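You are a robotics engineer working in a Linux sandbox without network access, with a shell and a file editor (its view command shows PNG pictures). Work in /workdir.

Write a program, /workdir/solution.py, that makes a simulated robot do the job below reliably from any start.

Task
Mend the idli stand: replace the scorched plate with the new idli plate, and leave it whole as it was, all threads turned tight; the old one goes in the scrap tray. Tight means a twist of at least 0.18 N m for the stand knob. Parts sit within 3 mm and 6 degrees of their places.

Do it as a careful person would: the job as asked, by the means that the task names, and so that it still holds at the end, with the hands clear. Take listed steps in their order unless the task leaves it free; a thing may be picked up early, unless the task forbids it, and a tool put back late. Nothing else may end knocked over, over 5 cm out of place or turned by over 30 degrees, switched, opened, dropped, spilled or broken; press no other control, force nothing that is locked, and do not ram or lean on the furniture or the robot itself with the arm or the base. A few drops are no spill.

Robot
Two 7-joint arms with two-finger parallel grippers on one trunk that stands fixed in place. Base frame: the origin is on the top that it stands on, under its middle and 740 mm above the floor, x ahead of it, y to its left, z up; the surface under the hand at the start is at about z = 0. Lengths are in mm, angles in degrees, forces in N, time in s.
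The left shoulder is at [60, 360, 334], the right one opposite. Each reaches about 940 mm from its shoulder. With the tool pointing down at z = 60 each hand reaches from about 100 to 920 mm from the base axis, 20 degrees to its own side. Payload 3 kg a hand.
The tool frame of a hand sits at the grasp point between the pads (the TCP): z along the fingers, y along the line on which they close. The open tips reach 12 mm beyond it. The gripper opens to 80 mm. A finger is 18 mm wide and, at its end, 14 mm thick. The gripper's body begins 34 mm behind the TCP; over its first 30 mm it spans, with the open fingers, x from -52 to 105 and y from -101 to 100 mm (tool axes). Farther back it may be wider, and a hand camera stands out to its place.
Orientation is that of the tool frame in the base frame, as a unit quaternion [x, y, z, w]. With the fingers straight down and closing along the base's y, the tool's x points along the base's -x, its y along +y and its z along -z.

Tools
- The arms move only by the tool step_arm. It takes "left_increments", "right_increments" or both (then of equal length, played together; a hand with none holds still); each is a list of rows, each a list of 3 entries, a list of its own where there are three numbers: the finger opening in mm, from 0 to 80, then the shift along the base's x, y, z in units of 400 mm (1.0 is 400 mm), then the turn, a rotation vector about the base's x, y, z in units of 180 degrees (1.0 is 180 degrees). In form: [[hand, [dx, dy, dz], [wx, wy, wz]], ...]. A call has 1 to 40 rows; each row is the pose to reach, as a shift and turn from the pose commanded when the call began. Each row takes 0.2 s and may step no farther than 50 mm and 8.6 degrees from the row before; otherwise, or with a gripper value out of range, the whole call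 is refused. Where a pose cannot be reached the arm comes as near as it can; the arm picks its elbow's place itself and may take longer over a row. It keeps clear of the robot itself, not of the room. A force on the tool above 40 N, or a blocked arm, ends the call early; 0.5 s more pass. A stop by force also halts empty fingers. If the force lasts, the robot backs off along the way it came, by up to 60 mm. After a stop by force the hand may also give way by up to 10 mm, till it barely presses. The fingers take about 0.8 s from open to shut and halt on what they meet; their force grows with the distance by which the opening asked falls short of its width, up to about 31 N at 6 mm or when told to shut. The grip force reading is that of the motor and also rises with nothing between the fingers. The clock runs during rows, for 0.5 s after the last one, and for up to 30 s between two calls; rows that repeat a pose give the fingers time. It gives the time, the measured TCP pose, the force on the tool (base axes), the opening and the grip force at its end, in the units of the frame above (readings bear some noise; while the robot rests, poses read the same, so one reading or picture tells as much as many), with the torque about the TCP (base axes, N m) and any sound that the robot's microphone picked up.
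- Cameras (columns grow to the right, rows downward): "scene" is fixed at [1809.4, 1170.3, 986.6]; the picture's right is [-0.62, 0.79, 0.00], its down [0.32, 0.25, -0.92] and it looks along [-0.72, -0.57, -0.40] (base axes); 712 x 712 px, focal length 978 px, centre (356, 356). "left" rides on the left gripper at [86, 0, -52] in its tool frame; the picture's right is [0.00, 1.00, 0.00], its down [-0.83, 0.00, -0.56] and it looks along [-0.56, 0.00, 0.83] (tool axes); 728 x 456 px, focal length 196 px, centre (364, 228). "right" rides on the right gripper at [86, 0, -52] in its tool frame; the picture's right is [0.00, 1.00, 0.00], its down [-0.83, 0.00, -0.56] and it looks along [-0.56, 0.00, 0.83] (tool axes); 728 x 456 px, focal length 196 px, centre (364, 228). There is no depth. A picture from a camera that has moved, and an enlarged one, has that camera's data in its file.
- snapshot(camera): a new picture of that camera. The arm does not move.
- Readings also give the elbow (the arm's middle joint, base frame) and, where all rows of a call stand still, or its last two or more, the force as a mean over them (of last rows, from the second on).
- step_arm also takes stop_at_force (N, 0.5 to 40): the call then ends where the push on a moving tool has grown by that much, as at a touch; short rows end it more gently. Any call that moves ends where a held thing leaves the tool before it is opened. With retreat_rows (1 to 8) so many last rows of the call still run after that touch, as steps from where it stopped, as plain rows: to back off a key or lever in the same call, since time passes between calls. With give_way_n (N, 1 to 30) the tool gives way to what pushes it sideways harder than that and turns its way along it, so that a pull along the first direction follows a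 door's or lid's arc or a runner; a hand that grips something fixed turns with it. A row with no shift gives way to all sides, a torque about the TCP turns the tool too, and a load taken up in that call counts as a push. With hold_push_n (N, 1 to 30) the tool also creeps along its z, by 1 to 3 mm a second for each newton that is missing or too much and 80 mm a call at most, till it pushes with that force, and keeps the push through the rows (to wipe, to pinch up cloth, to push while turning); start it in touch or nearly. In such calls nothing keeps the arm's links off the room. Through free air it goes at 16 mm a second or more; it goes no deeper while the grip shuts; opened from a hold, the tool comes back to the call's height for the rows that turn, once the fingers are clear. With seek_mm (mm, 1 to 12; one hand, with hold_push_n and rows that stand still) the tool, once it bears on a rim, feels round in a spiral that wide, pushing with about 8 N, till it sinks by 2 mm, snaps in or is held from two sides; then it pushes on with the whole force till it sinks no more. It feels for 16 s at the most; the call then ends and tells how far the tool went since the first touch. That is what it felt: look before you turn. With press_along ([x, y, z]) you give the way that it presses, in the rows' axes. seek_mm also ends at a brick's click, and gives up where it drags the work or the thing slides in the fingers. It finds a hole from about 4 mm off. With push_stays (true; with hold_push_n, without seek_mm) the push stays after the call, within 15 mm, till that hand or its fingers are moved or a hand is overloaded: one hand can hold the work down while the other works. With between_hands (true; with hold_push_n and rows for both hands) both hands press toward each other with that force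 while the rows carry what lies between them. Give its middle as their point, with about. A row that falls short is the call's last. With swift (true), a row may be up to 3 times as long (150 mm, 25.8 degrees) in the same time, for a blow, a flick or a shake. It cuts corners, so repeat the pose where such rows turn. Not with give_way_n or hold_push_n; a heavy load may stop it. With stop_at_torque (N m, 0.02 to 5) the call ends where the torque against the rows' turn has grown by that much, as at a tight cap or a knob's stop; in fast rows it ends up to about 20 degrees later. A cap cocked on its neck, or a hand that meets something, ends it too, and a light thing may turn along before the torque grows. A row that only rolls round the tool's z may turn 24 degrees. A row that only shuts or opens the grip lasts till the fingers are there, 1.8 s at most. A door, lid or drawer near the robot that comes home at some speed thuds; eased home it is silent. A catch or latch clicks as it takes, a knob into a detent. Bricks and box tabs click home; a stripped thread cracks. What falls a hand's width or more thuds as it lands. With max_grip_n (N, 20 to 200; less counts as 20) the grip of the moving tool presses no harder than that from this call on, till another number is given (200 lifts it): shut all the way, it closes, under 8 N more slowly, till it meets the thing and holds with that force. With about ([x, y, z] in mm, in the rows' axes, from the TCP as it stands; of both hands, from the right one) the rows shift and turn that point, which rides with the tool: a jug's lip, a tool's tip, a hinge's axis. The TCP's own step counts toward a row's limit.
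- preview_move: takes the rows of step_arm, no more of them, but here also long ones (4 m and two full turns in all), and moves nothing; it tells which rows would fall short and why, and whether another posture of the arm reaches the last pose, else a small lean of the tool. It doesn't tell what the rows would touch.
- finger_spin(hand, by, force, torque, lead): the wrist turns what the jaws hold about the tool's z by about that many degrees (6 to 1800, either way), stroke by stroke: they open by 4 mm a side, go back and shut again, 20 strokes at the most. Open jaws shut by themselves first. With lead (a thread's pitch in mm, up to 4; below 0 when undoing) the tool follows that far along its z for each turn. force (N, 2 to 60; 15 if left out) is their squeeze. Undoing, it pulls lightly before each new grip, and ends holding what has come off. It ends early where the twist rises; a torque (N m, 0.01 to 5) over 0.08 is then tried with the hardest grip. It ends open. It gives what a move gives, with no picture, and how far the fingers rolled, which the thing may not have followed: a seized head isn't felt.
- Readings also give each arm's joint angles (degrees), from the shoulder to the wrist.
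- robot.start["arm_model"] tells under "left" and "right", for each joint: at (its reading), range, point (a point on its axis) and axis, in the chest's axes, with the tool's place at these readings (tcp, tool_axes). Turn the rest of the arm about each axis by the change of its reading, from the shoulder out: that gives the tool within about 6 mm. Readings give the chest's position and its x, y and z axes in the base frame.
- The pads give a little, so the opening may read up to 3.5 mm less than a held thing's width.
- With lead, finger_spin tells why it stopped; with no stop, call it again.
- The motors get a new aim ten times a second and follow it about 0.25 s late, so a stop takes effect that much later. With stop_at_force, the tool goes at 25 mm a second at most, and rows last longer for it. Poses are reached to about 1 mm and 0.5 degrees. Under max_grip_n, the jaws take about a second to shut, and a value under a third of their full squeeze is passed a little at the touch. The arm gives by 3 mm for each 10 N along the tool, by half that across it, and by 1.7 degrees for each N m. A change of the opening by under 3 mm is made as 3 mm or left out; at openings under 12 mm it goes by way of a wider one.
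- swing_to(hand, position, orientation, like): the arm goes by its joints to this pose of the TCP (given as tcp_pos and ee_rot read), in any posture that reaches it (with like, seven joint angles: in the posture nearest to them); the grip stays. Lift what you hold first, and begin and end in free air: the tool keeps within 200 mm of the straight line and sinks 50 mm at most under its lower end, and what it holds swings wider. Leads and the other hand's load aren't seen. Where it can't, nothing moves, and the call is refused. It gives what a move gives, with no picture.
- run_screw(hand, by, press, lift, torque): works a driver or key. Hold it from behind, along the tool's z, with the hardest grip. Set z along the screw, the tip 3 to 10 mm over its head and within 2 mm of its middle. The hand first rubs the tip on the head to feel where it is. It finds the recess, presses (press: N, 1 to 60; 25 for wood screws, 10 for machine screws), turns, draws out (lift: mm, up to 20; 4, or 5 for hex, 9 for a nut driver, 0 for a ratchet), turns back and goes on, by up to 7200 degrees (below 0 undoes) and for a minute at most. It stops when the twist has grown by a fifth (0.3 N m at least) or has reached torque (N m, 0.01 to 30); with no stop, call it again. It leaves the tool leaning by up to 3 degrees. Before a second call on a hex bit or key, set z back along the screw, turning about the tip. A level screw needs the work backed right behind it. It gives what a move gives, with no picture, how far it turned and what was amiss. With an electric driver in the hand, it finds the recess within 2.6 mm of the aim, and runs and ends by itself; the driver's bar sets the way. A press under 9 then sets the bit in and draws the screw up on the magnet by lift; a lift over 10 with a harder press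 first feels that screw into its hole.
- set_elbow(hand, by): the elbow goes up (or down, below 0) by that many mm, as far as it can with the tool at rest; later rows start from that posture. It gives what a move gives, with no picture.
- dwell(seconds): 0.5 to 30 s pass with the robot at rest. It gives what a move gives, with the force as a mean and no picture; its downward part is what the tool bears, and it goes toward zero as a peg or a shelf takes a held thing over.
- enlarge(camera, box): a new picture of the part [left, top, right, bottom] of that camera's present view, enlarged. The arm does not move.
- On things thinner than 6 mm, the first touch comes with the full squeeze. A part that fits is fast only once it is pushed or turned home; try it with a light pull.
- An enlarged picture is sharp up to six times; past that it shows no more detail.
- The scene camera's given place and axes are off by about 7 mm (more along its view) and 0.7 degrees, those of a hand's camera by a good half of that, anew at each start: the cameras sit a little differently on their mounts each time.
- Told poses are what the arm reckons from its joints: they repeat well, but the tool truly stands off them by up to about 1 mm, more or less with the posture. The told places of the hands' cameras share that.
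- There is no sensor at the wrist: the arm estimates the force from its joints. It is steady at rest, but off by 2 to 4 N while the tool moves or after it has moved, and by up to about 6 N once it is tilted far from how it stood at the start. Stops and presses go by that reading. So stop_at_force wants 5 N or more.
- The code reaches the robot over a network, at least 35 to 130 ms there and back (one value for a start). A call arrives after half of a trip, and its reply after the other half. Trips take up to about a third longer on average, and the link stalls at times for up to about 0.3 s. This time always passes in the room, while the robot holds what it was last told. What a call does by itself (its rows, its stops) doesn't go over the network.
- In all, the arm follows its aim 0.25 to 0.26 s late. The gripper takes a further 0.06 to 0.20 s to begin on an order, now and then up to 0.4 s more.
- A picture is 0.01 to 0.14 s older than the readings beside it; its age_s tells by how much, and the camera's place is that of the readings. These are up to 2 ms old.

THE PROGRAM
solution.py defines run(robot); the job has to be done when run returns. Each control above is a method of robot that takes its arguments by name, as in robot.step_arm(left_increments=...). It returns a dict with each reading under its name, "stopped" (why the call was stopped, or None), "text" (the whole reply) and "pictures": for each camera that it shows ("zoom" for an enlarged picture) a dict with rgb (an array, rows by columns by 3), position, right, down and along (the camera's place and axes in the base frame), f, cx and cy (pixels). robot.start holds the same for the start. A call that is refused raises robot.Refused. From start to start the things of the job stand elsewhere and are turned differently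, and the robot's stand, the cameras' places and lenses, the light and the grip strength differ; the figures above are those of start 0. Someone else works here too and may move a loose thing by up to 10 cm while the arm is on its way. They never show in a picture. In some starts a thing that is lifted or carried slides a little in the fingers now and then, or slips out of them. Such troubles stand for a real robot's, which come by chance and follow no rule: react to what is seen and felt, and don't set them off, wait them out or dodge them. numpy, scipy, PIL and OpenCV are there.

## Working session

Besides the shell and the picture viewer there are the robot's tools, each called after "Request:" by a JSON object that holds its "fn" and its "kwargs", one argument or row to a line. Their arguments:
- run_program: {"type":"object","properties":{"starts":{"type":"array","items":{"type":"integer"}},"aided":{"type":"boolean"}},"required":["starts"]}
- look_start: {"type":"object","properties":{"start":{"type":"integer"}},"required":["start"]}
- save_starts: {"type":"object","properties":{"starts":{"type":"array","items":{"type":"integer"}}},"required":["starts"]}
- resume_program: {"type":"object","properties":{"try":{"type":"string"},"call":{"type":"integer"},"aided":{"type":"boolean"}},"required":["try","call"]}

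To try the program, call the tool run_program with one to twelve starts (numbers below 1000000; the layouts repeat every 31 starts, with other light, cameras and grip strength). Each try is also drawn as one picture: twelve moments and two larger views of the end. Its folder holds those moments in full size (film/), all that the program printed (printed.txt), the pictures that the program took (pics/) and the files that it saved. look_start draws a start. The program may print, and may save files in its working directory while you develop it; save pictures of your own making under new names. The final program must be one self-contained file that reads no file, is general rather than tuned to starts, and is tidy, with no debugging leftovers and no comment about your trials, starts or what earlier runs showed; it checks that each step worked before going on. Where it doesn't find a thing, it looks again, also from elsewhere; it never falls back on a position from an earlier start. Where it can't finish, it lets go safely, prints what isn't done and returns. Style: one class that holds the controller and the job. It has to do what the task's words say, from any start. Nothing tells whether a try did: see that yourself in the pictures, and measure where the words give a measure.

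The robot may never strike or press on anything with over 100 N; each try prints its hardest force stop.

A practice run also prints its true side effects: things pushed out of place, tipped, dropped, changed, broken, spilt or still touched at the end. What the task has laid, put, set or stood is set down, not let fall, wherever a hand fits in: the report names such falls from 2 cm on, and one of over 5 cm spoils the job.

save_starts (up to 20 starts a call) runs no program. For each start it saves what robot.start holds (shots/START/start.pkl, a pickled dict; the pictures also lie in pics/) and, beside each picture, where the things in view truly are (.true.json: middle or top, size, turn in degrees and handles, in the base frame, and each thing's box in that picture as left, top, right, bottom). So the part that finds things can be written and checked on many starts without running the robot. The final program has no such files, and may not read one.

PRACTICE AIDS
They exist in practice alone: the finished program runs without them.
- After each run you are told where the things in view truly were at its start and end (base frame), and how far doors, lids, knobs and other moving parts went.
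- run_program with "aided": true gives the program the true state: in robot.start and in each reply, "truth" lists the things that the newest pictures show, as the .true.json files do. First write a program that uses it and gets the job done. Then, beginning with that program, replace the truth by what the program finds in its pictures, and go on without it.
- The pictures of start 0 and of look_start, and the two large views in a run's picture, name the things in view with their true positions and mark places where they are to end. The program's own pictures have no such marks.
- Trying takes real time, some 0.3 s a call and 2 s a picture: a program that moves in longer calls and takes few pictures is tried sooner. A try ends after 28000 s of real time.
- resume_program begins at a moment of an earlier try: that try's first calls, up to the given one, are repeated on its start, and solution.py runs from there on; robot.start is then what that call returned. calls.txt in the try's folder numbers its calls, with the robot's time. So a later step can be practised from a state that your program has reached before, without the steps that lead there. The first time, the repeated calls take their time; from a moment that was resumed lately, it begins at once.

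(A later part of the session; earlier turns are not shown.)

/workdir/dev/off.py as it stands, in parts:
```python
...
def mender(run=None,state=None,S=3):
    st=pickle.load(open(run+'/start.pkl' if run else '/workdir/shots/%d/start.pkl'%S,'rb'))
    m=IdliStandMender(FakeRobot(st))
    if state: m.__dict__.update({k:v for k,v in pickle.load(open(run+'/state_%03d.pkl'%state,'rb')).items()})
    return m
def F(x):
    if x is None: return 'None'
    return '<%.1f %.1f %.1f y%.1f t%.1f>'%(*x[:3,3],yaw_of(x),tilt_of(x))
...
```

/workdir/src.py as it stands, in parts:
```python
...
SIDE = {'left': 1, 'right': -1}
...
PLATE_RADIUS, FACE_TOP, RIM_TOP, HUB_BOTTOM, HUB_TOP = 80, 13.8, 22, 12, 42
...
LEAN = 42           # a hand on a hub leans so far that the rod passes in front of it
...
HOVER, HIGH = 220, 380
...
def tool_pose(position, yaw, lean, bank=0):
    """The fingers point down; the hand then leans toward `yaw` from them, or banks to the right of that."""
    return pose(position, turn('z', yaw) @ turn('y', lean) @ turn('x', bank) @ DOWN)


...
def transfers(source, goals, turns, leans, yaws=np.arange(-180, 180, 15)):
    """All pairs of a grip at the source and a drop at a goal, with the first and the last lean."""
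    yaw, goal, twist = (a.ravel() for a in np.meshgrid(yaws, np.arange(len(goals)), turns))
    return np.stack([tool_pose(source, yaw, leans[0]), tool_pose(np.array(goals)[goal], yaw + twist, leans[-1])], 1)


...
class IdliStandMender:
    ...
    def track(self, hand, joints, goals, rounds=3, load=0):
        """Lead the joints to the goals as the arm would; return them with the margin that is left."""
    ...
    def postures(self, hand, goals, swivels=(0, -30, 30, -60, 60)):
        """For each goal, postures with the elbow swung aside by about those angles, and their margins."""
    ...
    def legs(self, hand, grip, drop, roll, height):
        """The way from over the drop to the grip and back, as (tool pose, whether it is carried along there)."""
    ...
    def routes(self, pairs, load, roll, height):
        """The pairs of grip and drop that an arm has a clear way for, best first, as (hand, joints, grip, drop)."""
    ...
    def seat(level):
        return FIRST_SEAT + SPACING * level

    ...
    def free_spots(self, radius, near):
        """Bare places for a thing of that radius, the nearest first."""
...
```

```bash
cd /workdir && cat dev/tail.py dev/mk.sh dev/off.py dev/lg.sh dev/sh.sh dev/map.py; ls runs | tail -30
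```

```text
# ---- development harness (not part of the final program)
import time, traceback, pickle, os
def _fmt(x):
    if isinstance(x,np.ndarray) and x.shape==(4,4):
        return '<%.1f %.1f %.1f y%.1f t%.1f>'%(*x[:3,3],yaw_of(x),tilt_of(x))
    if isinstance(x,np.ndarray): return np.array2string(x,precision=1,suppress_small=True,separator=',').replace(' ','') if x.size<9 else 'arr'
    if isinstance(x,(tuple,list)): return '('+','.join(_fmt(v) for v in x[:6])+')'
    if isinstance(x,dict): return 'view' if 'image' in x else '{}'
    if isinstance(x,(float,np.floating)): return '%.2f'%x
    return 'fn' if callable(x) else str(x)
class Dev(IdliStandMender):
    def __init__(s,robot):
        s.logf=open('log.txt','w'); s.depth=0; s.n=0
        class R:
            Refused=robot.Refused; start=robot.start
            def __getattr__(_,name):
                def f(**k):
                    s.n+=1
                    try: r=getattr(robot,name)(**k)
                    except robot.Refused as e: s.log('REFUSED',name,e); raise
                    h=k.get('hand') or ('left' if 'left_increments' in k else 'right')
                    if name=='preview_move' and 'every' not in r['text']: s.log('PREVIEW',r['text'][:260])
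                    if r.get('stopped') or name=='finger_spin' or r.get('sound'):
                        s.log('STOP',name,h,r[h+'_tcp_pos'],'F',r[h+'_wrist_force'],'M',r[h+'_moment'],'w',r[h+'_gripper_width'],str(r['stopped'])[:110],{a:b for a,b in r.items() if a in('fingers rolled','strokes','sound')})
                    extra=[a for a in r if not a.startswith(('left_','right_','chest','time_s','stopped','text','pictures','truth','every','fingers rolled','strokes')) and 'would fall' not in a]
                    extra=[a for a in extra if not ('joints allow' in a or a=='taken' or 'cx and cy' in a)]
                    if extra: s.log('EXTRA',{a:r[a] for a in extra})
                    return r
                return f
        super().__init__(R())
    def log(s,*a): print('%4d %6.1f'%(s.n,s.readings['time_s']),'. '*s.depth+' '.join(map(str,a)),file=s.logf,flush=True)
    def truth(s):
        if 'truth' not in s.robot.start: return
        T=s.robot.snapshot(camera=s.hand)['truth']
        s.log('TRUTH',' | '.join('%s %s y%s t%s'%(t['name'][-10:],t['centre'],t['yaw'],t.get('tilt')) for t in T if 'scrap' not in t['name'] and 'leaf' not in t['name']).replace('.0',''))
    def dump(s):
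        pickle.dump({k:v for k,v in s.__dict__.items() if k not in('robot','logf','readings') and not callable(v)},open('state_%03d.pkl'%s.n,'wb'))
def _wrap(name,enter):
    f=getattr(IdliStandMender,name,None)
    if f is None: return
    def g(s,*a,**k):
        if enter:
            if s.depth==0: s.dump()
            s.log('>',name,*[_fmt(v) for v in a]); s.depth+=1
        t=time.process_time()
        try: r=f(s,*a,**k)
        except Exception as e:
            if enter: s.log('!',name,repr(e),'at',[f.name for f in traceback.extract_tb(e.__traceback__) if f.name!='g'],_fmt(s.tcp(s.hand)),s.readings[s.hand+'_gripper_width'])
            raise
        finally: s.depth-=enter
        if not enter: s.log(name,s.hand[0],*[_fmt(v) for v in a if name in('see_lying','close_on','thread','calibrate')],'->',_fmt(r),*_more(s,name,a))
        elif s.depth==0: s.truth()
        return r
    g.__name__=name; setattr(Dev,name,g)
def _more(s,name,a):
    if name=='see_lying' and a[0]==KNOB: return ['k%.2f b%.2f'%(s.knob_score,getattr(s,'bore_score',0))]
    if name=='calibrate': X=s.camera_error[a[0]]; return [X[:3,3].round(2),rotvec(X[:3,:3]).round(2),_fmt(s.top)]
    if name=='see_stand': return [_fmt(s.top),s.top_scorched,'q%.2f'%s.q]
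    if name in('see_lying','see_held'): return ['q%.2f'%s.q]+([_fmt(s.tcp(s.hand)@s.lastheld)] if name=='see_held' else [])
    if name in('close_on','thread','set_down','grip_top','twist'): return [_fmt(s.tcp(s.hand)),s.readings[s.hand+'_gripper_width'],s.readings[s.hand+'_gripper_force']]
    if name=='set_out': return [np.round(s.readings[s.hand+'_joint angles']).astype(int)]
    return []
_fit=IdliStandMender.fit
def _f(s,*a,**k):
    r=_fit(s,*a,**k); s.q=r[1]; return r
Dev.fit=_f; Dev.q=0
_sh=IdliStandMender.see_held
def _h(s,*a):
    s.lastheld=_sh(s,*a); return s.lastheld
IdliStandMender.see_held=_h
for _n in 'survey loosen align_top take_knob_off put_knob_on tighten unstack restack shift recover flip right_knob inspect search_plate search_stand search_knob'.split(): _wrap(_n,1)
for _n in 'twist see_knob_height grip_top calibrate see_stand see_lying see_held close_on thread set_out search_tray'.split(): _wrap(_n,0)
def run(robot):
    if RESUME:
        st=pickle.load(open(RESUME,'rb')); s0=pickle.load(open(os.path.dirname(RESUME)+'/start.pkl','rb'))
        now=dict(robot.start); robot.start={**s0,**({'truth':[]} if 'truth' in now else {})}
        d=Dev(robot); d.readings.update(now); d.__dict__.update(st); d.depth=0
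    else:
        pickle.dump({k:v for k,v in robot.start.items() if k!='truth'},open('start.pkl','wb')); d=Dev(robot)
    try: HOOK(d) if HOOK else d.mend()
    except Exception: d.log(traceback.format_exc()[-700:]); d.log(d.readings['text'].replace('\n',' | ')[-1500:]); print('FAILED')
RESUME=None; HOOK=None
#!/bin/bash
# usage: mk.sh [extra python text]
cd /workdir; (cat src.py dev/tail.py; echo "$1") > solution.py; python -c "import ast;ast.parse(open('solution.py').read())" && date
import sys,pickle,importlib; sys.path.insert(0,'/workdir'); sys.path.insert(0,'/workdir/dev')
from util import *
import src
from src import *
class FakeRobot:
    class Refused(Exception): pass
    def __init__(s,start): s.start=start
def mender(run=None,state=None,S=3):
    st=pickle.load(open(run+'/start.pkl' if run else '/workdir/shots/%d/start.pkl'%S,'rb'))
    m=IdliStandMender(FakeRobot(st))
    if state: m.__dict__.update({k:v for k,v in pickle.load(open(run+'/state_%03d.pkl'%state,'rb')).items()})
    return m
def F(x):
    if x is None: return 'None'
    return '<%.1f %.1f %.1f y%.1f t%.1f>'%(*x[:3,3],yaw_of(x),tilt_of(x))
def rgb(view): return np.uint8(np.clip(np.exp(view['image'])-20+.5,0,255))
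def draw(m,view,T,model=PLATE,im=None,col=(0,255,0)):
    im=rgb(view).copy() if im is None else im
    for p in m.project(view,apply(T,model[0])): cv2.circle(im,(int(round(p[0]*8)),int(round(p[1]*8))),8,col,-1,cv2.LINE_AA,3)
    return im
import glob,re,os
def pics(run):
    calls=[int(l.split()[0]) for l in open(run+'/calls.txt') if l.split()[-1] in('enlarge','snapshot')]
    files=sorted((f for f in glob.glob(run+'/pics/*.png') if not os.path.basename(f).startswith('000')),key=lambda f:int(os.path.basename(f).split('_')[0]))
    calls=calls[len(calls)-len(files):]
    return dict(zip(calls,files))
def at(run,n,hand):
    """mender in the last state before call n, and the view of call n (or the last before)"""
    st=max(int(f.split('_')[-1][:-4]) for f in glob.glob(run+'/state_*') if int(f.split('_')[-1][:-4])<n)
    m=mender(run,st); P=pics(run); k=max(c for c in P if c<=n); m.hand=hand
    return m,m.as_view(hand,load(P[k]))
#!/bin/bash
# lg.sh run pattern before after
grep -v -E ' twist ' runs/$1/log.txt | sed -e 's/stopped in row/row/; s/the force on the tool changed by as much as was asked.*/touch/; s/out of reach, approached as far as the arm can/OOR/; s/RuntimeError//; s/idli plate/p/g; s/stand //g' | cut -c1-${5:-230} | grep -m1 -B${3:-8} -A${4:-3} -E "$2"
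#!/bin/bash
# sh.sh run from to
grep -v ' twist ' /workdir/runs/$1/log.txt | sed -e 's/TRUTH.*stand knob/TRUTH knob/; s/| ched.*//; s/stopped in row/row/; s/the force on the tool changed by as much as was asked.*/touch/; s/RuntimeError//' | cut -c1-${4:-200} | grep -v -E '^ +(File|~|try|d\.|self\.|raise)' | awk -v a=${2:-0} -v b=${3:-99999} '$1+0>=a && $1+0<=b'
import sys; sys.path.insert(0,'/workdir/dev')
from off import *
import glob
def mapim(run,state=None):
    state=state or int(sorted(glob.glob(run+'/state_*'))[-1][-7:-4])
    m=mender(run,state)
    im=np.dstack([m.free*120+0,m.free*120,m.free*120]).astype(np.uint8); im[m.tall_distance==0]=(255,255,0)
    im=cv2.resize(im,None,fx=2,fy=2,interpolation=cv2.INTER_NEAREST)
    P=lambda p:tuple(int(v) for v in (np.array(p[:2])+MAP_HALF)/CELL*2)
    cv2.circle(im,P(m.stand[:2,3]),32,(0,255,0),1); cv2.circle(im,P(m.tray[:2,3]),42,(255,0,0),1)
    for n,T in m.lying.items(): cv2.circle(im,P(T[:2,3]),32 if n!=KNOB else 6,(0,200,255),1)
    for y in(360,-360): cv2.circle(im,P((60,y)),34,(255,0,255),1)
    return np.ascontiguousarray(im[:,280:].transpose(1,0,2)[::-1,::-1])
if __name__=='__main__':
    montage([mapim('/workdir/runs/'+r) for r in sys.argv[1:]],2,'/tmp/m1.png')
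024_start17
024_start18
024_start19
024_start2
024_start26
024_start28
024_start30
024_start4
024_start6
024_start7
025_start13
026_start13
027_start13
028_start13
029_start13
030_start30
031_start30
032_start30
033_start65
033_start66
033_start74
033_start75
033_start76
033_start78
033_start81
033_start82
033_start83
033_start84
033_start85
033_start90
```

```bash
cd /workdir && ls runs/033_start90/state_* && dev/sh.sh 033_start90 150 480 210 | head -80; python dev/map.py 033_start90 033_start65
```

```text
runs/033_start90/state_000.pkl
runs/033_start90/state_075.pkl
runs/033_start90/state_190.pkl
runs/033_start90/state_221.pkl
runs/033_start90/state_258.pkl
runs/033_start90/state_292.pkl
runs/033_start90/state_302.pkl
runs/033_start90/state_310.pkl
runs/033_start90/state_318.pkl
runs/033_start90/state_326.pkl
runs/033_start90/state_334.pkl
runs/033_start90/state_342.pkl
runs/033_start90/state_350.pkl
runs/033_start90/state_358.pkl
runs/033_start90/state_366.pkl
runs/033_start90/state_374.pkl
 155  246.0 . see_stand r -> 4 <308.8 193.7 109.1 y23.1 t1.7> False q0.67
 161  254.9 . see_stand r -> 4 <308.9 193.9 108.8 y22.8 t1.8> False q0.64
 167  263.5 . see_stand r -> 4 <309.3 193.7 109.0 y22.8 t2.1> False q0.69
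 173  272.6 . see_stand r -> 4 <308.8 193.9 109.1 y22.4 t2.0> False q0.67
 179  281.4 . see_stand r -> 4 <308.7 194.1 109.1 y21.9 t2.3> False q0.64
 185  290.5 . see_stand r -> 4 <308.7 194.1 109.0 y21.9 t2.4> False q0.67
 190  294.6 TRUTH knob [310, 194, 169] y27 t0 
 190  294.6 > take_knob_off
 196  304.7 . set_out r -> (<308.9 193.5 167.0 y90.0 t180.0>,<220.0 45.0 17.0 y90.0 t180.0>) [ 63  -9   6 148   1  42 -22]
 200  307.8 . see_stand r -> 4 <309.1 193.8 109.0 y21.7 t2.1> False q0.72
 208  317.1 . close_on r knob (23,33) -> None <309.0 192.9 173.0 y90.0 t179.6> 29.5 42.7
 211  319.5 . see_stand r -> 4 <308.9 193.8 109.0 y21.7 t2.1> False q0.67
 215  326.5 . STOP step_arm right [220.4, 45.5, 17.6] F [-1.0, -2.1, 1.0] M [0.18, -0.22, -0.08] w 29.5 row 10 (right hand): touch
 220  333.8 . see_lying r knob 40 -> <219.6 45.4 0.0 y-0.0 t0.0> k0.60 b-0.04
 221  333.8 TRUTH knob [220, 46, 13] y26 t0 
 221  333.8 > unstack
 230  353.3 . set_out l -> (<309.0 193.3 150.0 y-60.0 t138.0>,<185.0 535.0 38.2 y30.0 t138.0>) [-25 -24 -21 159 -16  86  -4]
 234  358.6 . see_stand l -> 4 <309.1 195.1 109.0 y21.8 t2.1> False q0.89
 244  369.7 . grip_top l -> None <310.3 192.3 147.4 y-60.0 t136.1> 20.9 43.5
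 247  374.9 . see_held l -> <-25.4 -0.1 29.2 y167.8 t138.1> q0.70 <310.2 194.6 180.9 y136.2 t2.2>
 250  381.6 . see_held l -> <-25.7 0.6 28.9 y167.9 t138.1> q0.72 <184.5 535.3 181.5 y-133.8 t0.3>
 252  384.2 . STOP step_arm left [185.4, 534.3, 38.7] F [2.6, 0.7, 3.0] M [-0.25, 0.25, 0.22] w 20.2 row 9 (left hand): touch
 257  391.4 . see_lying l plate 4 25 -> <185.5 534.9 0.0 y-134.0 t0.0> q0.92
 258  391.4 TRUTH knob [220, 46, 13] y26 t0 
 258  391.4 > unstack
 264  400.5 . set_out l -> (<309.2 194.6 120.0 y75.0 t138.0>,<395.0 535.0 38.2 y135.0 t138.0>) [-37 -17  -5 158  56  52  52]
 268  405.3 . see_stand l -> 3 <309.3 195.2 79.1 y81.7 t2.2> False q0.92
 278  416.9 . grip_top l -> None <309.6 195.0 116.9 y74.6 t140.3> 20.9 42.6
 281  423.5 . see_held l -> <-25.2 0.2 28.5 y-10.2 t138.2> q0.64 <308.9 196.7 182.5 y88.2 t2.3>
 284  430.1 . see_held l -> <-25.2 -0.2 28.6 y-10.3 t138.4> q0.66 <395.7 535.0 181.9 y148.8 t0.3>
 286  432.7 . STOP step_arm left [394.5, 536.1, 38.3] F [1.4, 1.3, 1.3] M [-0.15, 0.19, -0.07] w 20.2 row 10 (left hand): touch
 291  439.8 . see_lying l plate 3 25 -> <395.1 535.7 0.1 y148.7 t0.0> q0.95
 292  439.8 TRUTH knob [220, 46, 13] y26 t0 
 292  439.8 > unstack
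 292  439.8 . set_out l -> None [-36 -17  -6 158  55  51  53]
 292  439.8 . set_out l -> None [-36 -17  -6 158  55  51  53]
 292  439.8 . ! unstack ('no arm has a clear way to a bare spot') at ['unstack', 'choose_place'] <394.8 535.0 220.1 y135.0 t138.6> 79.9
 292  439.8 > recover
 301  451.6 . see_stand l -> 2 <308.9 196.6 49.5 y22.4 t3.5> False q0.87
 302  451.6 TRUTH knob [220, 46, 13] y26 t0 
 302  451.6 > unstack
 302  451.6 . set_out l -> None [ 31 -15   2 126   1 103   2]
 302  451.6 . set_out l -> None [ 31 -15   2 126   1 103   2]
 302  451.6 . ! unstack ('no arm has a clear way to a bare spot') at ['unstack', 'choose_place'] <346.0 173.7 379.6 y-30.1 t145.9> 79.9
 302  451.6 > recover
 309  459.3 . see_stand l -> 2 <308.7 196.5 49.5 y22.3 t3.3> False q0.91
 310  459.3 TRUTH knob [220, 46, 13] y26 t0 
 310  459.3 > unstack
 310  459.3 . set_out l -> None [ 31 -16   2 126   1 103   2]
 310  459.3 . set_out l -> None [ 31 -16   2 126   1 103   2]
 310  459.3 . ! unstack ('no arm has a clear way to a bare spot') at ['unstack', 'choose_place'] <345.4 174.4 379.5 y-30.1 t145.9> 79.9
 310  459.3 > recover
 317  466.9 . see_stand l -> 2 <308.8 196.5 49.5 y22.4 t3.5> False q0.90
 318  466.9 TRUTH knob [220, 46, 13] y26 t0 
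 318  466.9 > unstack
 318  466.9 . set_out l -> None [ 31 -16   2 126   1 103   2]
 318  466.9 . set_out l -> None [ 31 -16   2 126   1 103   2]
 318  466.9 . ! unstack ('no arm has a clear way to a bare spot') at ['unstack', 'choose_place'] <345.4 174.4 379.5 y-30.1 t145.9> 79.9
 318  466.9 > recover
 325  474.8 . see_stand l -> 2 <308.8 196.5 49.6 y22.4 t3.4> False q0.91
 326  474.8 TRUTH knob [220, 46, 13] y26 t0 
 326  474.8 > unstack
 326  474.8 . set_out l -> None [ 31 -16   2 126   1 103   2]
 326  474.8 . set_out l -> None [ 31 -16   2 126   1 103   2]
 326  474.8 . ! unstack ('no arm has a clear way to a bare spot') at ['unstack', 'choose_place'] <345.5 174.4 379.5 y-30.1 t145.9> 79.9
 326  474.8 > recover
 333  482.4 . see_stand l -> 2 <308.8 196.5 49.7 y22.4 t3.2> False q0.89
 334  482.4 TRUTH knob [220, 46, 13] y26 t0 
 334  482.4 > unstack
 334  482.4 . set_out l -> None [ 31 -16   2 126   1 103   2]
 334  482.4 . set_out l -> None [ 31 -16   2 126   1 103   2]
 334  482.4 . ! unstack ('no arm has a clear way to a bare spot') at ['unstack', 'choose_place'] <345.4 174.4 379.5 y-30.1 t145.9> 79.9
 334  482.4 > recover
 341  490.0 . see_stand l -> 2 <308.8 196.5 49.6 y22.3 t3.3> False q0.90
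 342  490.0 TRUTH knob [220, 46, 13] y26 t0 
 342  490.0 > unstack
 342  490.0 . set_out l -> None [ 31 -16   2 126   1 103   2]
 342  490.0 . set_out l -> None [ 31 -16   2 126   1 103   2]
 342  490.0 . ! unstack ('no arm has a clear way to a bare spot') at ['unstack', 'choose_place'] <345.5 174.4 379.5 y-30.1 t145.9> 79.9
 342  490.0 > recover
```

View /tmp/m1.png

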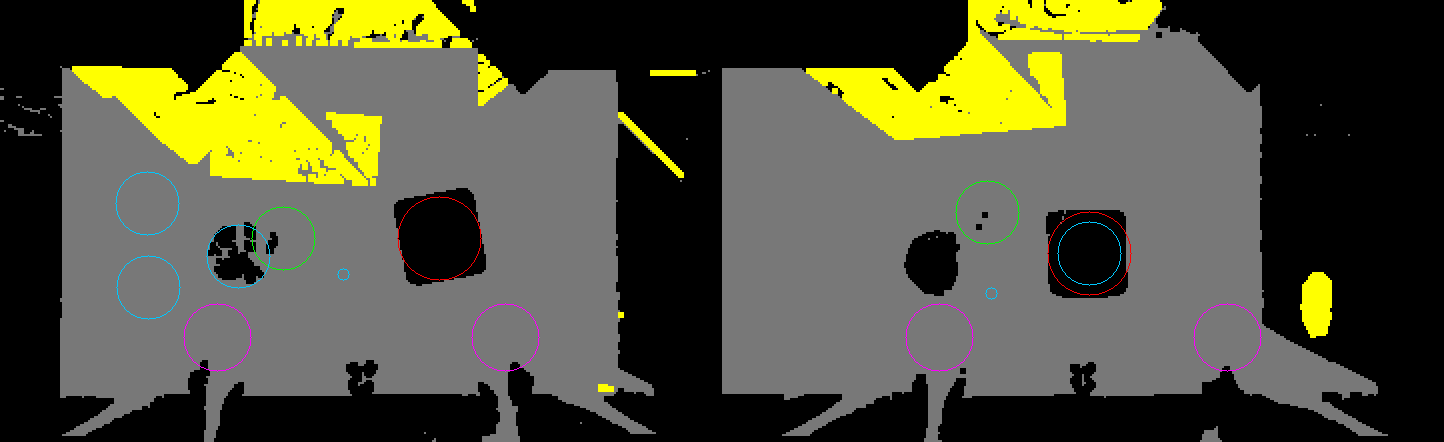

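```bash
cd /workdir && cat > dev/r90.py <<'EOF'
import sys,time; sys.path.insert(0,'/workdir/dev')
from off import *
m=mender('/workdir/runs/033_start90',292)
print({k:F(v) for k,v in m.lying.items()},F(m.stand),F(m.tray),m.stack)
spots=m.free_spots(PLATE_RADIUS,m.stand)
print(len(spots)); print(spots[:12,:2].astype(int).tolist()); print(spots[12::len(spots)//30+1,:2].astype(int).tolist())
level=len(m.stack)-1
src=(*m.stand[:2,3],m.seat(level)+HUB_TOP)
h=38.2
for hand in SIDE:
    g=tool_pose(src,np.arange(-180,180,15),LEAN)
    j,mg=m.postures(hand,g)
    print(hand,[(int(y),int(x)) for y,x in zip(np.arange(-180,180,15),mg.max(1)) if x>-30])
t=time.time()
R=m.routes(transfers(src,spots+(0,0,h),np.arange(-150,151,30),[LEAN]),PLATE_RADIUS,0,HOVER)
print(len(R),time.time()-t)
for r in R[:20]: print(r[0],r[1].round(),F(r[2]),F(r[3]))
EOF
python dev/r90.py; cat runs/033_start90/../../shots/28/pics/000_scene.true.json 2>/dev/null | head -50
```

```text
{'new plate': '<263.7 309.5 7.9 y43.8 t12.3>', 'knob': '<219.6 45.4 0.0 y-0.0 t0.0>', 'plate 4': '<185.5 534.9 0.0 y-134.0 t0.0>', 'plate 3': '<395.1 535.7 0.1 y148.7 t0.0>'} <309.4 194.7 0.0 y-0.0 t0.0> <309.9 -194.5 4.0 y-0.0 t0.0> ['plate 1', 'plate 2']
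78
[[570, -165], [605, -165], [570, -200], [640, -165], [675, -130], [605, -200], [675, -165], [535, -270], [535, -305], [500, -340], [535, -340], [465, -375]]
[[150, -375], [430, -410], [150, -410], [290, -445], [395, -445], [430, -445], [570, -410], [325, -480], [255, -480], [220, -480], [570, -445], [500, -480], [535, -480], [395, -515], [185, -515], [150, -515], [570, -515], [535, -235], [640, -200], [220, -410], [255, -550], [535, -550]]
left [(-180, 6), (-165, 10), (-150, 17), (-135, 27), (-120, 38), (-105, 44), (-90, 37), (-75, 32), (-60, 14), (-45, -15), (30, -25), (45, 0), (60, 28), (75, 22), (90, 13), (105, 7), (120, 5), (165, 5)]
right [(-180, 44), (-165, 44), (-150, 44), (-135, 43), (-120, 7), (-105, 9), (-90, -3), (-75, 31), (-60, 14), (-45, -15), (30, -28), (45, -3), (60, 22), (75, 30), (90, 31), (105, 18), (120, 20), (135, 20), (150, 21), (165, 33)]
5 6.990800619125366
left [  32.   54.   67.   77.  -42.   38. -191.] <309.4 194.7 90.0 y-135.0 t138.0> <220.0 -445.0 38.2 y75.0 t138.0>
left [  31.   58.   72.   77.  -50.   41. -188.] <309.4 194.7 90.0 y-135.0 t138.0> <220.0 -445.0 38.2 y75.0 t138.0>
left [  23.   54.   74.   87.  -48.   37. -186.] <309.4 194.7 90.0 y-135.0 t138.0> <220.0 -410.0 38.2 y75.0 t138.0>
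left [  42.   59.   64.   64.  -41.   42. -194.] <309.4 194.7 90.0 y-135.0 t138.0> <220.0 -480.0 38.2 y75.0 t138.0>
left [  40.   63.   71.   63.  -51.   45. -191.] <309.4 194.7 90.0 y-135.0 t138.0> <220.0 -480.0 38.2 y75.0 t138.0>
{"time_s": 0.0, "things": [{"name": "idli stand foot", "centre": [312.0, 192.0, 82.0], "size": [122.0, 122.0, 164.0], "yaw": -65.0, "tilt": 0, "foot_top_z": [0.0, 164.0], "box": [316, 584, 469, 626]}, {"name": "idli plate", "centre": [268.0, 308.0, 28.0], "size": [157.0, 157.0, 42.0], "yaw": -106.0, "tilt": 12, "foot_top_z": [-9.0, 66.0], "handles": [[270.0, 307.0, 39.0]], "box": [290, 599, 530, 712]}, {"name": "idli plate", "centre": [311.0, 192.0, 69.0], "size": [157.0, 157.0, 42.0], "yaw": -5.0, "tilt": 0, "foot_top_z": [47.0, 91.0], "handles": [[311.0, 192.0, 80.0]], "box": [290, 496, 496, 571]}, {"name": "idli plate", "centre": [311.0, 192.0, 99.0], "size": [157.0, 157.0, 42.0], "yaw": -65.0, "tilt": 0, "foot_top_z": [77.0, 121.0], "handles": [[311.0, 192.0, 110.0]], "box": [289, 472, 496, 536]}, {"name": "idli plate", "centre": [311.0, 192.0, 129.0], "size": [157.0, 157.0, 42.0], "yaw": -5.0, "tilt": 0, "foot_top_z": [107.0, 151.0], "handles": [[311.0, 192.0, 140.0]], "box": [287, 419, 497, 493]}, {"name": "stand knob", "centre": [312.0, 192.0, 163.0], "size": [30.0, 29.0, 26.0], "yaw": -65.0, "tilt": 0, "foot_top_z": [150.0, 176.0], "box": [372, 384, 411, 423]}, {"name": "scorched plate", "centre": [311.0, 192.0, 39.0], "size": [157.0, 157.0, 42.0], "yaw": -65.0, "tilt": 0, "foot_top_z": [17.0, 61.0], "handles": [[311.0, 192.0, 50.0]], "box": [291, 526, 496, 614]}, {"name": "scrap", "top": [311.0, -195.0, 4.0], "size": [204.0, 204.0], "yaw": -79.0}, {"name": "idli stand leaflet", "centre": [540.0, 167.0, 133.0], "size": [420.0, 193.0, 265.0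], "yaw": -94.0, "tilt": 0, "foot_top_z": [0.0, 265.0], "box": [0, 242, 316, 698]}]}
```

```bash
cd /workdir && cat > dev/r90b.py <<'EOF'
import sys,time; sys.path.insert(0,'/workdir/dev')
from off import *
m=mender('/workdir/runs/033_start90',292)
level=len(m.stack)-1
src=(*m.stand[:2,3],m.seat(level)+HUB_TOP)
h=38.2
hand='right'
for goal in ((430,-410),(570,-200),(290,-445)):
  for yaw,tw in ((-180,0),(-150,0),(-150,60),(-150,120),(90,0),(90,-30),(75,-60),(-75,0),(-75,30),(120,-60)):
    P=transfers(src,[(*goal,h)],[tw],[LEAN],[yaw])
    j,mg=m.postures(hand,P[:,0]); k=mg[0].argmax(); j=j[:,k]
    out=[]
    for T,c in m.legs(hand,P[:,0],P[:,1],0,HOVER):
        j,l=m.track(hand,j,T,load=80*c); out.append(int(l[0]))
    print(goal,yaw,tw,int(mg[0,k]),out,j[0].round().astype(int))
print(m.arms['right']['range'].tolist())
EOF
python dev/r90b.py
```

```text
(430, -410) -180 0 44 [45, 45, 15, -9, -20, 10, 32, 20, 14, 16, 26, 42, 8, -99, -99, -99] [ -41  -32   12  146 -134  -33  -59]
(430, -410) -150 0 44 [45, 45, 15, -9, -20, 10, 8, -99, -99, -99, -99, -99, -99, -99, 45, -99] [  17  -25  -40  136 -153  -33  -72]
(430, -410) -150 60 44 [45, 45, 15, -9, -99, -99, -99, -99, -99, -99, -99, -99, -99, -99, -99, -99] [ 102  -12 -128  109 -154  -33 -123]
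(430, -410) -150 120 44 [45, 45, 15, -99, -99, -99, -99, -99, -99, -99, -99, -99, -99, -99, -99, -99] [ -16   26   -3   79 -164  -33 -161]
(430, -410) 90 0 31 [32, 43, -2, -32, -32, -7, 23, 45, 45, 45, 45, 45, 45, 45, 45, 45] [-23 -35  30 147 -27  69 -77]
(430, -410) 90 -30 31 [32, 43, -7, -32, -32, -13, 18, 45, 45, 45, 45, 45, 45, 45, 45, 45] [-25 -21  31 133 -24  90 -52]
(430, -410) 75 -60 30 [38, 38, -14, -32, -32, -18, 32, 45, 45, 45, 45, 45, 45, 45, 45, 45] [ 40  -8 -39 117 -14 110 -12]
(430, -410) -75 0 31 [33, 33, -17, -32, -20, 10, 45, 45, 45, 45, 45, 45, 45, 45, 45, 45] [ 23 -25 -42 133  20  88  57]
(430, -410) -75 30 31 [33, 33, -17, -32, -27, 10, 45, 45, 45, 45, 45, 45, 45, 45, 45, 45] [ 23 -11 -39 122  14 104  31]
(430, -410) 120 -60 20 [17, 20, 15, -22, -32, -17, 23, 45, 45, 45, 45, 45, 45, 45, 45, 45] [-10 -19  18 133 -27  92 -49]
(570, -200) -180 0 44 [45, 45, 30, -5, -20, -20, -20, -22, -27, -17, 18, 37, 45, 41, 45, 45] [  44  -19  -27  142  -56   22 -118]
(570, -200) -150 0 44 [45, 45, 30, -5, -20, -20, -20, -20, -20, -99, -99, -99, -99, -99, 21, 5] [ -57   -1   64  114 -147  -31  -46]
(570, -200) -150 60 44 [45, 45, 30, -5, -20, -99, -99, -99, -99, -99, -99, -99, -99, -99, -99, -99] [ -33   30   45   82 -159  -33  -89]
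(570, -200) -150 120 44 [45, 45, 30, -5, -32, -99, -99, -99, -99, -99, -99, -99, -99, -99, -99, -99] [  -1   54    8   24 -162  -33 -132]
(570, -200) 90 0 31 [32, 43, 3, -27, -32, -32, -32, -32, -27, -18, 1, 29, -32, -35, 29, 45] [ -4   9  37 104 -39  95 -50]
(570, -200) 90 -30 31 [32, 43, 3, -27, -32, -32, -32, -32, -32, -18, 9, 37, -7, -8, 37, 45] [  1  21  31  86 -30 113 -28]
(570, -200) 75 -60 30 [38, 38, -7, -32, -32, -32, -32, -32, -32, -27, 3, 5, 5, 5, 5, 45] [ 34  28 -23  74   8 122  -4]
(570, -200) -75 0 31 [33, 33, -5, -32, -32, -32, -32, -20, -20, 1, 40, 18, -3, -3, 18, 45] [ 28   0 -24 116  42  78  65]
(570, -200) -75 30 31 [33, 33, -3, -32, -32, -32, -32, -27, -20, 1, 32, 4, -41, -50, 4, 45] [ 23  12 -20  98  34 100  45]
(570, -200) 120 -60 20 [17, 20, 30, -7, -32, -32, -32, -32, -27, -18, 9, 37, -7, -13, 37, 45] [ 10  20  21  87 -28 112 -30]
(290, -445) -180 0 44 [45, 45, 10, -20, -13, 23, -99, -99, -99, -99, -99, -99, -99, -99, -99, -99] [ -58  -53   -3  161 -140  -33  -81]
(290, -445) -150 0 44 [45, 45, 10, -20, -13, 31, -99, -99, -99, -99, -99, -99, -99, -99, -99, -99] [ -21  -39  -30  149 -152  -33  -93]
(290, -445) -150 60 44 [45, 45, 10, -20, -99, -99, -99, -99, -99, -99, -99, -99, -99, -99, -99, -99] [  85   10 -137  131 -151  -33 -152]
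(290, -445) -150 120 44 [45, 45, 10, -99, -99, -99, -99, -99, -99, -99, -99, -99, -99, -99, -99, -99] [  -8    5  -20  114 -164  -33 -168]
(290, -445) 90 0 31 [32, 43, -7, -32, -32, 32, 45, 42, 32, 19, -99, -99, -99, -99, -99, 22] [ -6 -65  15 167 -29  79 -84]
(290, -445) 90 -30 31 [32, 43, -11, -32, -22, 22, 45, 45, 45, 45, 30, 13, 11, 33, -99, 45] [-25 -52  27 156 -19  89 -68]
(290, -445) 75 -60 30 [38, 38, -22, -32, -20, 24, 45, 45, 45, 45, 45, 45, 45, 45, 45, 45] [ 39 -39 -37 140 -24 117   0]
(290, -445) -75 0 31 [33, 33, -22, -32, -13, 45, 35, 28, 38, 45, 41, 38, 33, 45, -99, 45] [  8 -49 -40 148   7  97  59]
(290, -445) -75 30 31 [33, 33, -22, -27, -13, 45, 45, 45, 45, 45, 45, 45, 45, 45, 45, 45] [ 18 -40 -41 140   0 107  38]
(290, -445) 120 -60 20 [17, 20, 10, -27, -32, 36, 45, 45, 45, 43, 28, 15, 13, 32, 13, 45] [-14 -48  18 155 -24  92 -61]
[[-164.0, 164.0], [-99.0, 99.0], [-164.0, 164.0], [6.0, 174.0], [-164.0, 164.0], [-33.0, 179.0], [-209.0, 119.0]]
```

```bash
cd /workdir && for r in 78 82 84; do echo == $r; grep -E "twist|> loosen|> tighten|TRUTH" runs/033_start$r/log.txt | awk '/twist/{ if ($0 ~ /-> \(([3-9]|[1-9][0-9])\./) print; next} {print}' | sed -e 's/TRUTH.*foot/TRUTH foot/' | cut -c1-150 | grep -E "twist|>|foot" | grep -v "TRUTH" ; done; grep -m3 TRUTH runs/033_start78/log.txt | cut -c1-400; dev/lg.sh 033_start74 '! ' 8 3
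```

```text
== 78
  75  125.3 > loosen
 553  830.5 > tighten
 675  992.4 . twist l -> (9.47,0.32) <332.6 83.7 166.3 y-89.5 t179.4> 28.4 44.3
 682  997.2 . twist l -> (8.09,0.49) <333.6 83.7 166.0 y-103.6 t179.4> 28.4 44.0
 691 1003.6 . twist l -> (9.43,0.58) <333.6 82.9 166.0 y-127.2 t179.3> 28.4 44.0
== 82
  73  129.9 > loosen
 613  932.4 > tighten
 740 1109.1 . twist r -> (9.88,0.28) <326.4 151.4 166.5 y-19.8 t179.5> 30.0 39.7
 747 1114.4 . twist r -> (6.35,0.23) <325.9 151.7 166.4 y-33.7 t179.3> 30.0 39.0
== 84
  73  137.9 > loosen
 149  255.0 . twist l -> (3.24,0.12) <395.0 387.2 171.6 y90.2 t179.7> 29.6 36.2
 562  861.6 > tighten
 687 1038.5 . twist l -> (7.49,0.61) <401.0 391.4 166.0 y-29.4 t179.6> 29.9 35.8
  75  125.3 TRUTH stand foot [329, 85, 82] y-77 t0 | idli plate [230, 220, 21] y-83 t0 | idli plate [329, 85, 69] y-17 t0 | idli plate [329, 86, 99] y-77 t0 | idli plate [329, 86, 129] y-17 t0 | stand knob [329, 85, 163] y-77 t0 | ched plate [329, 85, 39] y-77 t0
 187  286.9 TRUTH stand foot [330, 85, 82] y-74 t0 | idli plate [230, 220, 21] y-83 t0 | idli plate [330, 85, 69] y-14 t0 | idli plate [330, 86, 99] y-74 t0 | idli plate [330, 86, 129] y-14 t0 | stand knob [330, 85, 169] y6 t0 | ched plate [329, 85, 39] y-74 t0
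 219  335.4 TRUTH stand foot [330, 85, 82] y-74 t0 | idli plate [230, 220, 21] y-83 t0 | idli plate [330, 85, 69] y-14 t0 | idli plate [330, 86, 99] y-74 t0 | idli plate [330, 86, 129] y-14 t0 | stand knob [151, -130, 13] y6 t0 | ched plate [329, 85, 39] y-74 t0
 216  329.8 TRUTH foot [396, 87, 82] y-42 t0 | p [359, 315, 21] y-98 t0 | p [396, 87, 69] y18 t0 | p [396, 87, 99] y-42 t0 | p [396, 87, 129] y18 t0 | knob [500, 395, 13] y47 t0 | ched plate [396, 87, 39] y-42 t0
 216  329.8 > unstack
 222  340.8 . set_out l -> (<396.8 87.3 150.0 y-90.0 t138.0>,<185.0 -25.0 38.2 y-60.0 t138.0>) [ 53  10  16 123   4  89   8]
 226  344.4 . see_l -> 4 <396.8 87.0 108.4 y48.1 t0.2> False q0.77
 235  354.9 . grip_top l -> None <396.7 85.6 146.6 y-90.0 t138.1> 21.6 43.4
 238  360.1 . see_held l -> <-24.4 0.3 29.6 y-146.2 t138.0> q0.61 <397.7 86.9 181.9 y48.1 t0.2>
 241  364.7 . see_held l -> <-24.5 0.0 29.8 y111.7 t137.8> q0.57 <184.3 -24.7 180.9 y-167.0 t0.1>
 243  370.1 . EXTRA {'left hand OOR': "row 3 (row 3: the arm would meet the robot's body; short by 6.0 mm and 0.0 degrees)"}
 243  371.2 . ! unstack ('the left hand fell short of its goal') at ['unstack', 'lay_plate', 'set_down', 'lower', 'move'] <183.1 -24.7 64.7 y-174.2 t137.9> 21.3
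 243  371.2 > recover
 245  376.2 . STOP step_arm left [185.2, -24.8, 38.6] F [2.1, -1.3, 0.8] M [0.22, 0.12, 0.15] w 21.1 row 9 (left hand): touch
 254  389.1 . see_l -> 3 <396.9 87.0 77.9 y108.1 t0.6> False q0.53
```

```bash
cd /workdir && dev/sh.sh 033_start65 520 700 260 | head -60; dev/lg.sh 033_start75 '! ' 8 22 200
```

```text
 520  795.3 TRUTH knob [150, 185, 13] y54 t0 
 520  795.3 > put_knob_on
 529  816.1 . set_out r -> (<149.6 185.4 17.0 y135.0 t180.0>,<374.1 240.1 167.0 y135.0 t180.0>) [ 64  29  -2  95   1  56 -73]
 530  816.1 . see_stand r -> 4 <374.7 240.0 108.2 y72.4 t0.3> False q0.77
 533  820.3 . see_lying r knob 110 -> <150.2 185.8 0.0 y-0.0 t0.0> k0.65 b-0.14
 536  823.2 . see_lying r knob 20 -> <150.2 185.2 0.0 y-0.0 t0.0> k0.76 b-0.12
 545  834.7 . close_on r knob (23,33) -> None <150.1 185.3 17.1 y135.3 t179.7> 29.7 44.9
 546  834.7 . STOP step_arm right [150.1, 185.1, 125.5] F [-1.7, -0.2, -1.2] M [-0.1, -0.12, -0.05] w 0.0 row 9 (right hand): the held thing left the tool; the commanded pose is now the measured one {}
 546  837.0 . ! put_knob_on ('the right hand row 9 (right hand): the held thing left the tool; the commanded pose is now the measured one') at ['put_knob_on', 'fetch_knob', 'lift', 'move'] <150.1 185.1 125.5 y135.3 t179.7> 0.0
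 546  837.0 > recover
 555  848.8 . see_stand r -> 4 <373.8 240.9 109.1 y72.6 t1.0> False q0.66
 555  848.8 . > search_knob
 565  869.0 TRUTH knob [170, 228, 14] y-30 t90 
 565  869.0 > right_knob
 565  869.0 . set_out l -> None [ 54 -40   0 146  -3 107  -5]
 570  886.5 . PREVIEW right hand would fall short: row 15, 16, 17 (row 15: the arm would meet the other arm; short by 33.0 mm and 8.0 degrees; another posture of the arm reaches the last pose)
 572  891.6 . PREVIEW right hand would fall short: row 15, 16, 17 (row 15: the arm would meet the other arm; short by 18.0 mm and 4.0 degrees; another posture of the arm reaches the last pose)
 574  893.7 . PREVIEW right hand would fall short: row 15, 16, 17 (row 15: the arm would meet the other arm; short by 18.0 mm and 4.0 degrees; another posture of the arm reaches the last pose)
 576  895.5 . PREVIEW right hand would fall short: row 15, 16, 17 (row 15: the arm would meet the other arm; short by 20.0 mm and 3.0 degrees; another posture of the arm reaches the last pose)
 578  897.6 . PREVIEW right hand would fall short: row 15, 16, 17 (row 15: the arm would meet the other arm; short by 19.0 mm and 3.0 degrees; another posture of the arm reaches the last pose)
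 580  899.1 . PREVIEW right hand would fall short: row 15, 16, 17 (row 15: the arm would meet the other arm; short by 19.0 mm and 2.0 degrees; another posture of the arm reaches the last pose)
 582  900.9 . PREVIEW right hand would fall short: row 15, 16, 17 (row 15: the arm would meet the other arm; short by 20.0 mm and 3.0 degrees; another posture of the arm reaches the last pose)
 584  903.1 . PREVIEW right hand would fall short: row 15, 16, 17 (row 15: the arm would meet the other arm; short by 20.0 mm and 2.0 degrees; another posture of the arm reaches the last pose)
 586  905.8 . PREVIEW right hand would fall short: row 15, 16, 17 (row 15: the arm would meet the other arm; short by 17.0 mm and 4.0 degrees; no clear posture reaches the last pose from here; it does with the tool turned by [15.0, 26.0, 0.0] degrees about the
 588  907.2 . PREVIEW right hand would fall short: row 14, 15, 16, 17 (row 14: the arm would meet the other arm; short by 22.0 mm and 6.0 degrees; no clear posture reaches the last pose from here; it does with the tool turned by [29.0, 8.0, 0.0] degrees about 
 590  912.4 . PREVIEW right hand would fall short: row 14, 15, 16, 17 (row 14: the arm would meet the other arm; short by 26.0 mm and 7.0 degrees; no clear posture reaches the last pose from here; it does with the tool turned by [29.0, 8.0, 0.0] degrees about 
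 592  915.4 . PREVIEW right hand would fall short: row 15, 16, 17 (row 15: the arm would meet the other arm; short by 5.0 mm and 1.0 degrees; no clear posture reaches the last pose from here; it does with the tool turned by [15.0, 26.0, 0.0] degrees about the 
 594  918.5 . PREVIEW right hand would fall short: row 14, 15, 16, 17 (row 14: the arm would meet the other arm; short by 21.0 mm and 5.0 degrees; no clear posture reaches the last pose from here; it does with the tool turned by [15.0, 26.0, 0.0] degrees about
 594  918.5 . set_out r -> None [  99    4  -55  108    4   70 -108]
 594  918.5 . ! right_knob ('no arm has a clear way to the fallen knob') at ['right_knob'] <464.7 45.3 380.3 y150.0 t179.8> 79.9
 594  918.5 > recover
 601  925.2 . see_stand r -> 4 <373.8 240.7 108.4 y72.5 t0.6> False q0.63
 602  925.2 TRUTH knob [170, 228, 14] y-30 t90 
 602  925.2 > right_knob
 602  925.2 . set_out r -> None [  82    0  -19  124   -4   22 -174]
 604  927.8 . PREVIEW right hand would fall short: row 15, 16 (row 15: the arm would meet the other arm; short by 34.0 mm and 9.0 degrees; another posture of the arm reaches the last pose)
 606  933.0 . PREVIEW right hand would fall short: row 15, 16, 17 (row 15: the arm would meet the other arm; short by 18.0 mm and 4.0 degrees; another posture of the arm reaches the last pose)
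 608  934.8 . PREVIEW right hand would fall short: row 15, 16, 17 (row 15: the arm would meet the other arm; short by 19.0 mm and 5.0 degrees; another posture of the arm reaches the last pose)
 610  937.2 . PREVIEW right hand would fall short: row 15, 16, 17 (row 15: the arm would meet the other arm; short by 19.0 mm and 3.0 degrees; another posture of the arm reaches the last pose)
 612  940.1 . PREVIEW right hand would fall short: row 15, 16, 17 (row 15: the arm would meet the other arm; short by 20.0 mm and 3.0 degrees; another posture of the arm reaches the last pose)
 614  941.6 . PREVIEW right hand would fall short: row 15, 16, 17 (row 15: the arm would meet the other arm; short by 19.0 mm and 2.0 degrees; another posture of the arm reaches the last pose)
 616  943.3 . PREVIEW right hand would fall short: row 15, 16, 17 (row 15: the arm would meet the other arm; short by 20.0 mm and 3.0 degrees; another posture of the arm reaches the last pose)
 618  945.5 . PREVIEW right hand would fall short: row 15, 16 (row 15: the arm would meet the other arm; short by 20.0 mm and 2.0 degrees; another posture of the arm reaches the last pose)
 620  948.2 . PREVIEW right hand would fall short: row 15, 16, 17 (row 15: the arm would meet the other arm; short by 17.0 mm and 4.0 degrees; no clear posture reaches the last pose from here; it does with the tool turned by [29.0, 8.0, 0.0] degrees about the 
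 622  949.7 . PREVIEW right hand would fall short: row 14, 15, 16, 17 (row 14: the arm would meet the other arm; short by 22.0 mm and 6.0 degrees; no clear posture reaches the last pose from here; it does with the tool turned by [29.0, 8.0, 0.0] degrees about 
 624  954.8 . PREVIEW right hand would fall short: row 14, 15, 16, 17 (row 14: the arm would meet the other arm; short by 26.0 mm and 7.0 degrees; no clear posture reaches the last pose from here; it does with the tool turned by [29.0, 8.0, 0.0] degrees about 
 626  957.8 . PREVIEW right hand would fall short: row 15, 16, 17 (row 15: the arm would meet the other arm; short by 6.0 mm and 1.0 degrees; no clear posture reaches the last pose from here; it does with the tool turned by [15.0, 26.0, 0.0] degrees about the 
 628  960.9 . PREVIEW right hand would fall short: row 14, 15, 16, 17 (row 14: the arm would meet the other arm; short by 21.0 mm and 5.0 degrees; no clear posture reaches the last pose from here; it does with the tool turned by [15.0, 26.0, 0.0] degrees about
 628  960.9 . set_out r -> None [  99    4  -55  108    4   70 -108]
 628  960.9 . ! right_knob ('no arm has a clear way to the fallen knob') at ['right_knob'] <464.9 45.0 380.1 y149.9 t179.8> 79.9
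 628  960.9 > recover
 635  967.7 . see_stand r -> 4 <373.9 240.4 108.3 y72.6 t0.4> False q0.67
 636  967.7 TRUTH knob [170, 228, 14] y-30 t90 
 636  967.7 > right_knob
 636  967.7 . set_out r -> None [  86    0  -24  124   -4   22 -174]
 638  970.6 . PREVIEW right hand would fall short: row 15, 16 (row 15: the arm would meet the other arm; short by 33.0 mm and 8.0 degrees; another posture of the arm reaches the last pose)
 640  975.7 . PREVIEW right hand would fall short: row 15, 16, 17 (row 15: the arm would meet the other arm; short by 18.0 mm and 4.0 degrees; another posture of the arm reaches the last pose)
 642  977.4 . PREVIEW right hand would fall short: row 15, 16, 17 (row 15: the arm would meet the other arm; short by 18.0 mm and 4.0 degrees; another posture of the arm reaches the last pose)
 644  979.9 . PREVIEW right hand would fall short: row 15, 16, 17 (row 15: the arm would meet the other arm; short by 19.0 mm and 3.0 degrees; another posture of the arm reaches the last pose)
 646  982.7 . PREVIEW right hand would fall short: row 15, 16, 17 (row 15: the arm would meet the other arm; short by 20.0 mm and 3.0 degrees; another posture of the arm reaches the last pose)
  73  123.1 TRUTH foot [321, 104, 82] y-65 t0 | p [345, 268, 21] y29 t180 | p [321, 104, 69] y18 t0 | p [322, 104, 99] y-31 t0 | p [321, 104, 129] y29 t0 | knob [321, 104, 163] y-64 t0 | ched plate [3
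  73  123.1 > shift new plate
  73  123.1 . > flip new plate
  77  128.8 . . set_out l -> (<381.9 328.5 48.0 y-30.8 t136.0>,<465.5 438.5 48.0 y30.0 t136.0>) [  0 -11   6 127 -34  93  42]
  82  135.4 . . see_lying l new plate 110 -> <344.8 267.3 42.2 y179.3 t179.2> q0.71
  85  138.8 . . see_lying l new plate 20 -> <345.1 268.1 42.2 y179.4 t179.8> q0.57
  98  160.2 . . close_on l new plate (0.70,14) -> None <325.1 233.9 132.9 y-30.7 t157.9> 1.8 33.0
 103  174.6 . . STOP step_arm left [450.7, 465.1, 101.2] F [2.3, 1.0, -1.7] M [0.21, -0.02, 0.05] w 1.8 row 9 (left hand): touch
 111  190.1 . . ! flip ('the new plate is not where it was') at ['flip', 'see_lying'] <472.2 426.1 219.4 y29.8 t136.3> 79.8
 111  190.1 . ! shift ('the new plate is not where it was') at ['shift', 'flip', 'see_lying'] <472.2 426.1 219.4 y29.8 t136.3> 79.8
 111  190.1 > recover
 120  199.8 . see_l -> 4 <311.9 83.1 109.1 y62.2 t1.6> False q0.59
 120  199.8 . > search_plate
 126  205.0 TRUTH foot [311, 84, 82] y-62 t0 | p [487, 382, 21] y-48 t0 | p [311, 83, 69] y21 t0 | p [312, 83, 99] y-28 t0 | p [311, 83, 129] y32 t0 | knob [311, 84, 163] y-61 t0 | ched plate [312, 83
 126  205.0 > loosen
 133  222.4 . set_out r -> (<312.1 83.4 167.0 y60.0 t180.0>,<312.1 83.4 167.0 y60.0 t180.0>) [ 58   2   2 134   0  44   0]
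 134  222.4 . see_r -> 4 <311.6 83.4 108.0 y62.2 t0.0> False q0.80
 148  237.8 . see_r -> 4 <311.5 83.1 108.2 y62.3 t0.1> False q0.68
 150  239.7 . see_r -> 4 <311.7 83.4 108.2 y62.4 t0.1> False q0.70
 152  242.9 . see_r -> 4 <312.1 83.5 108.2 y62.4 t0.1> False q0.67
 158  252.0 . see_r -> 4 <312.8 83.4 108.1 y63.4 t0.1> False q0.72
 164  261.4 . see_r -> 4 <313.5 83.2 108.3 y64.3 t0.1> False q0.70
 170  271.6 . see_r -> 4 <314.2 84.8 108.1 y66.5 t0.1> False q0.68
 176  281.6 . see_r -> 4 <314.2 83.9 108.0 y67.2 t0.1> False q0.68
 182  291.1 . see_r -> 4 <314.2 84.5 108.2 y68.5 t0.0> False q0.69
 188  300.2 . see_r -> 4 <314.8 86.0 108.2 y70.7 t0.1> False q0.68
 194  309.4 . see_r -> 4 <314.9 85.9 108.0 y70.8 t0.1> False q0.75
 200  319.4 . see_r -> 4 <315.0 85.4 108.0 y70.9 t0.1> False q0.71
 206  329.3 . see_r -> 4 <315.2 86.0 108.1 y70.9 t0.0> False q0.71
 212  338.9 . see_r -> 4 <315.2 85.8 108.1 y70.9 t0.1> False q0.71
 218  348.0 . see_r -> 4 <315.3 85.2 108.3 y70.9 t0.2> False q0.71
```

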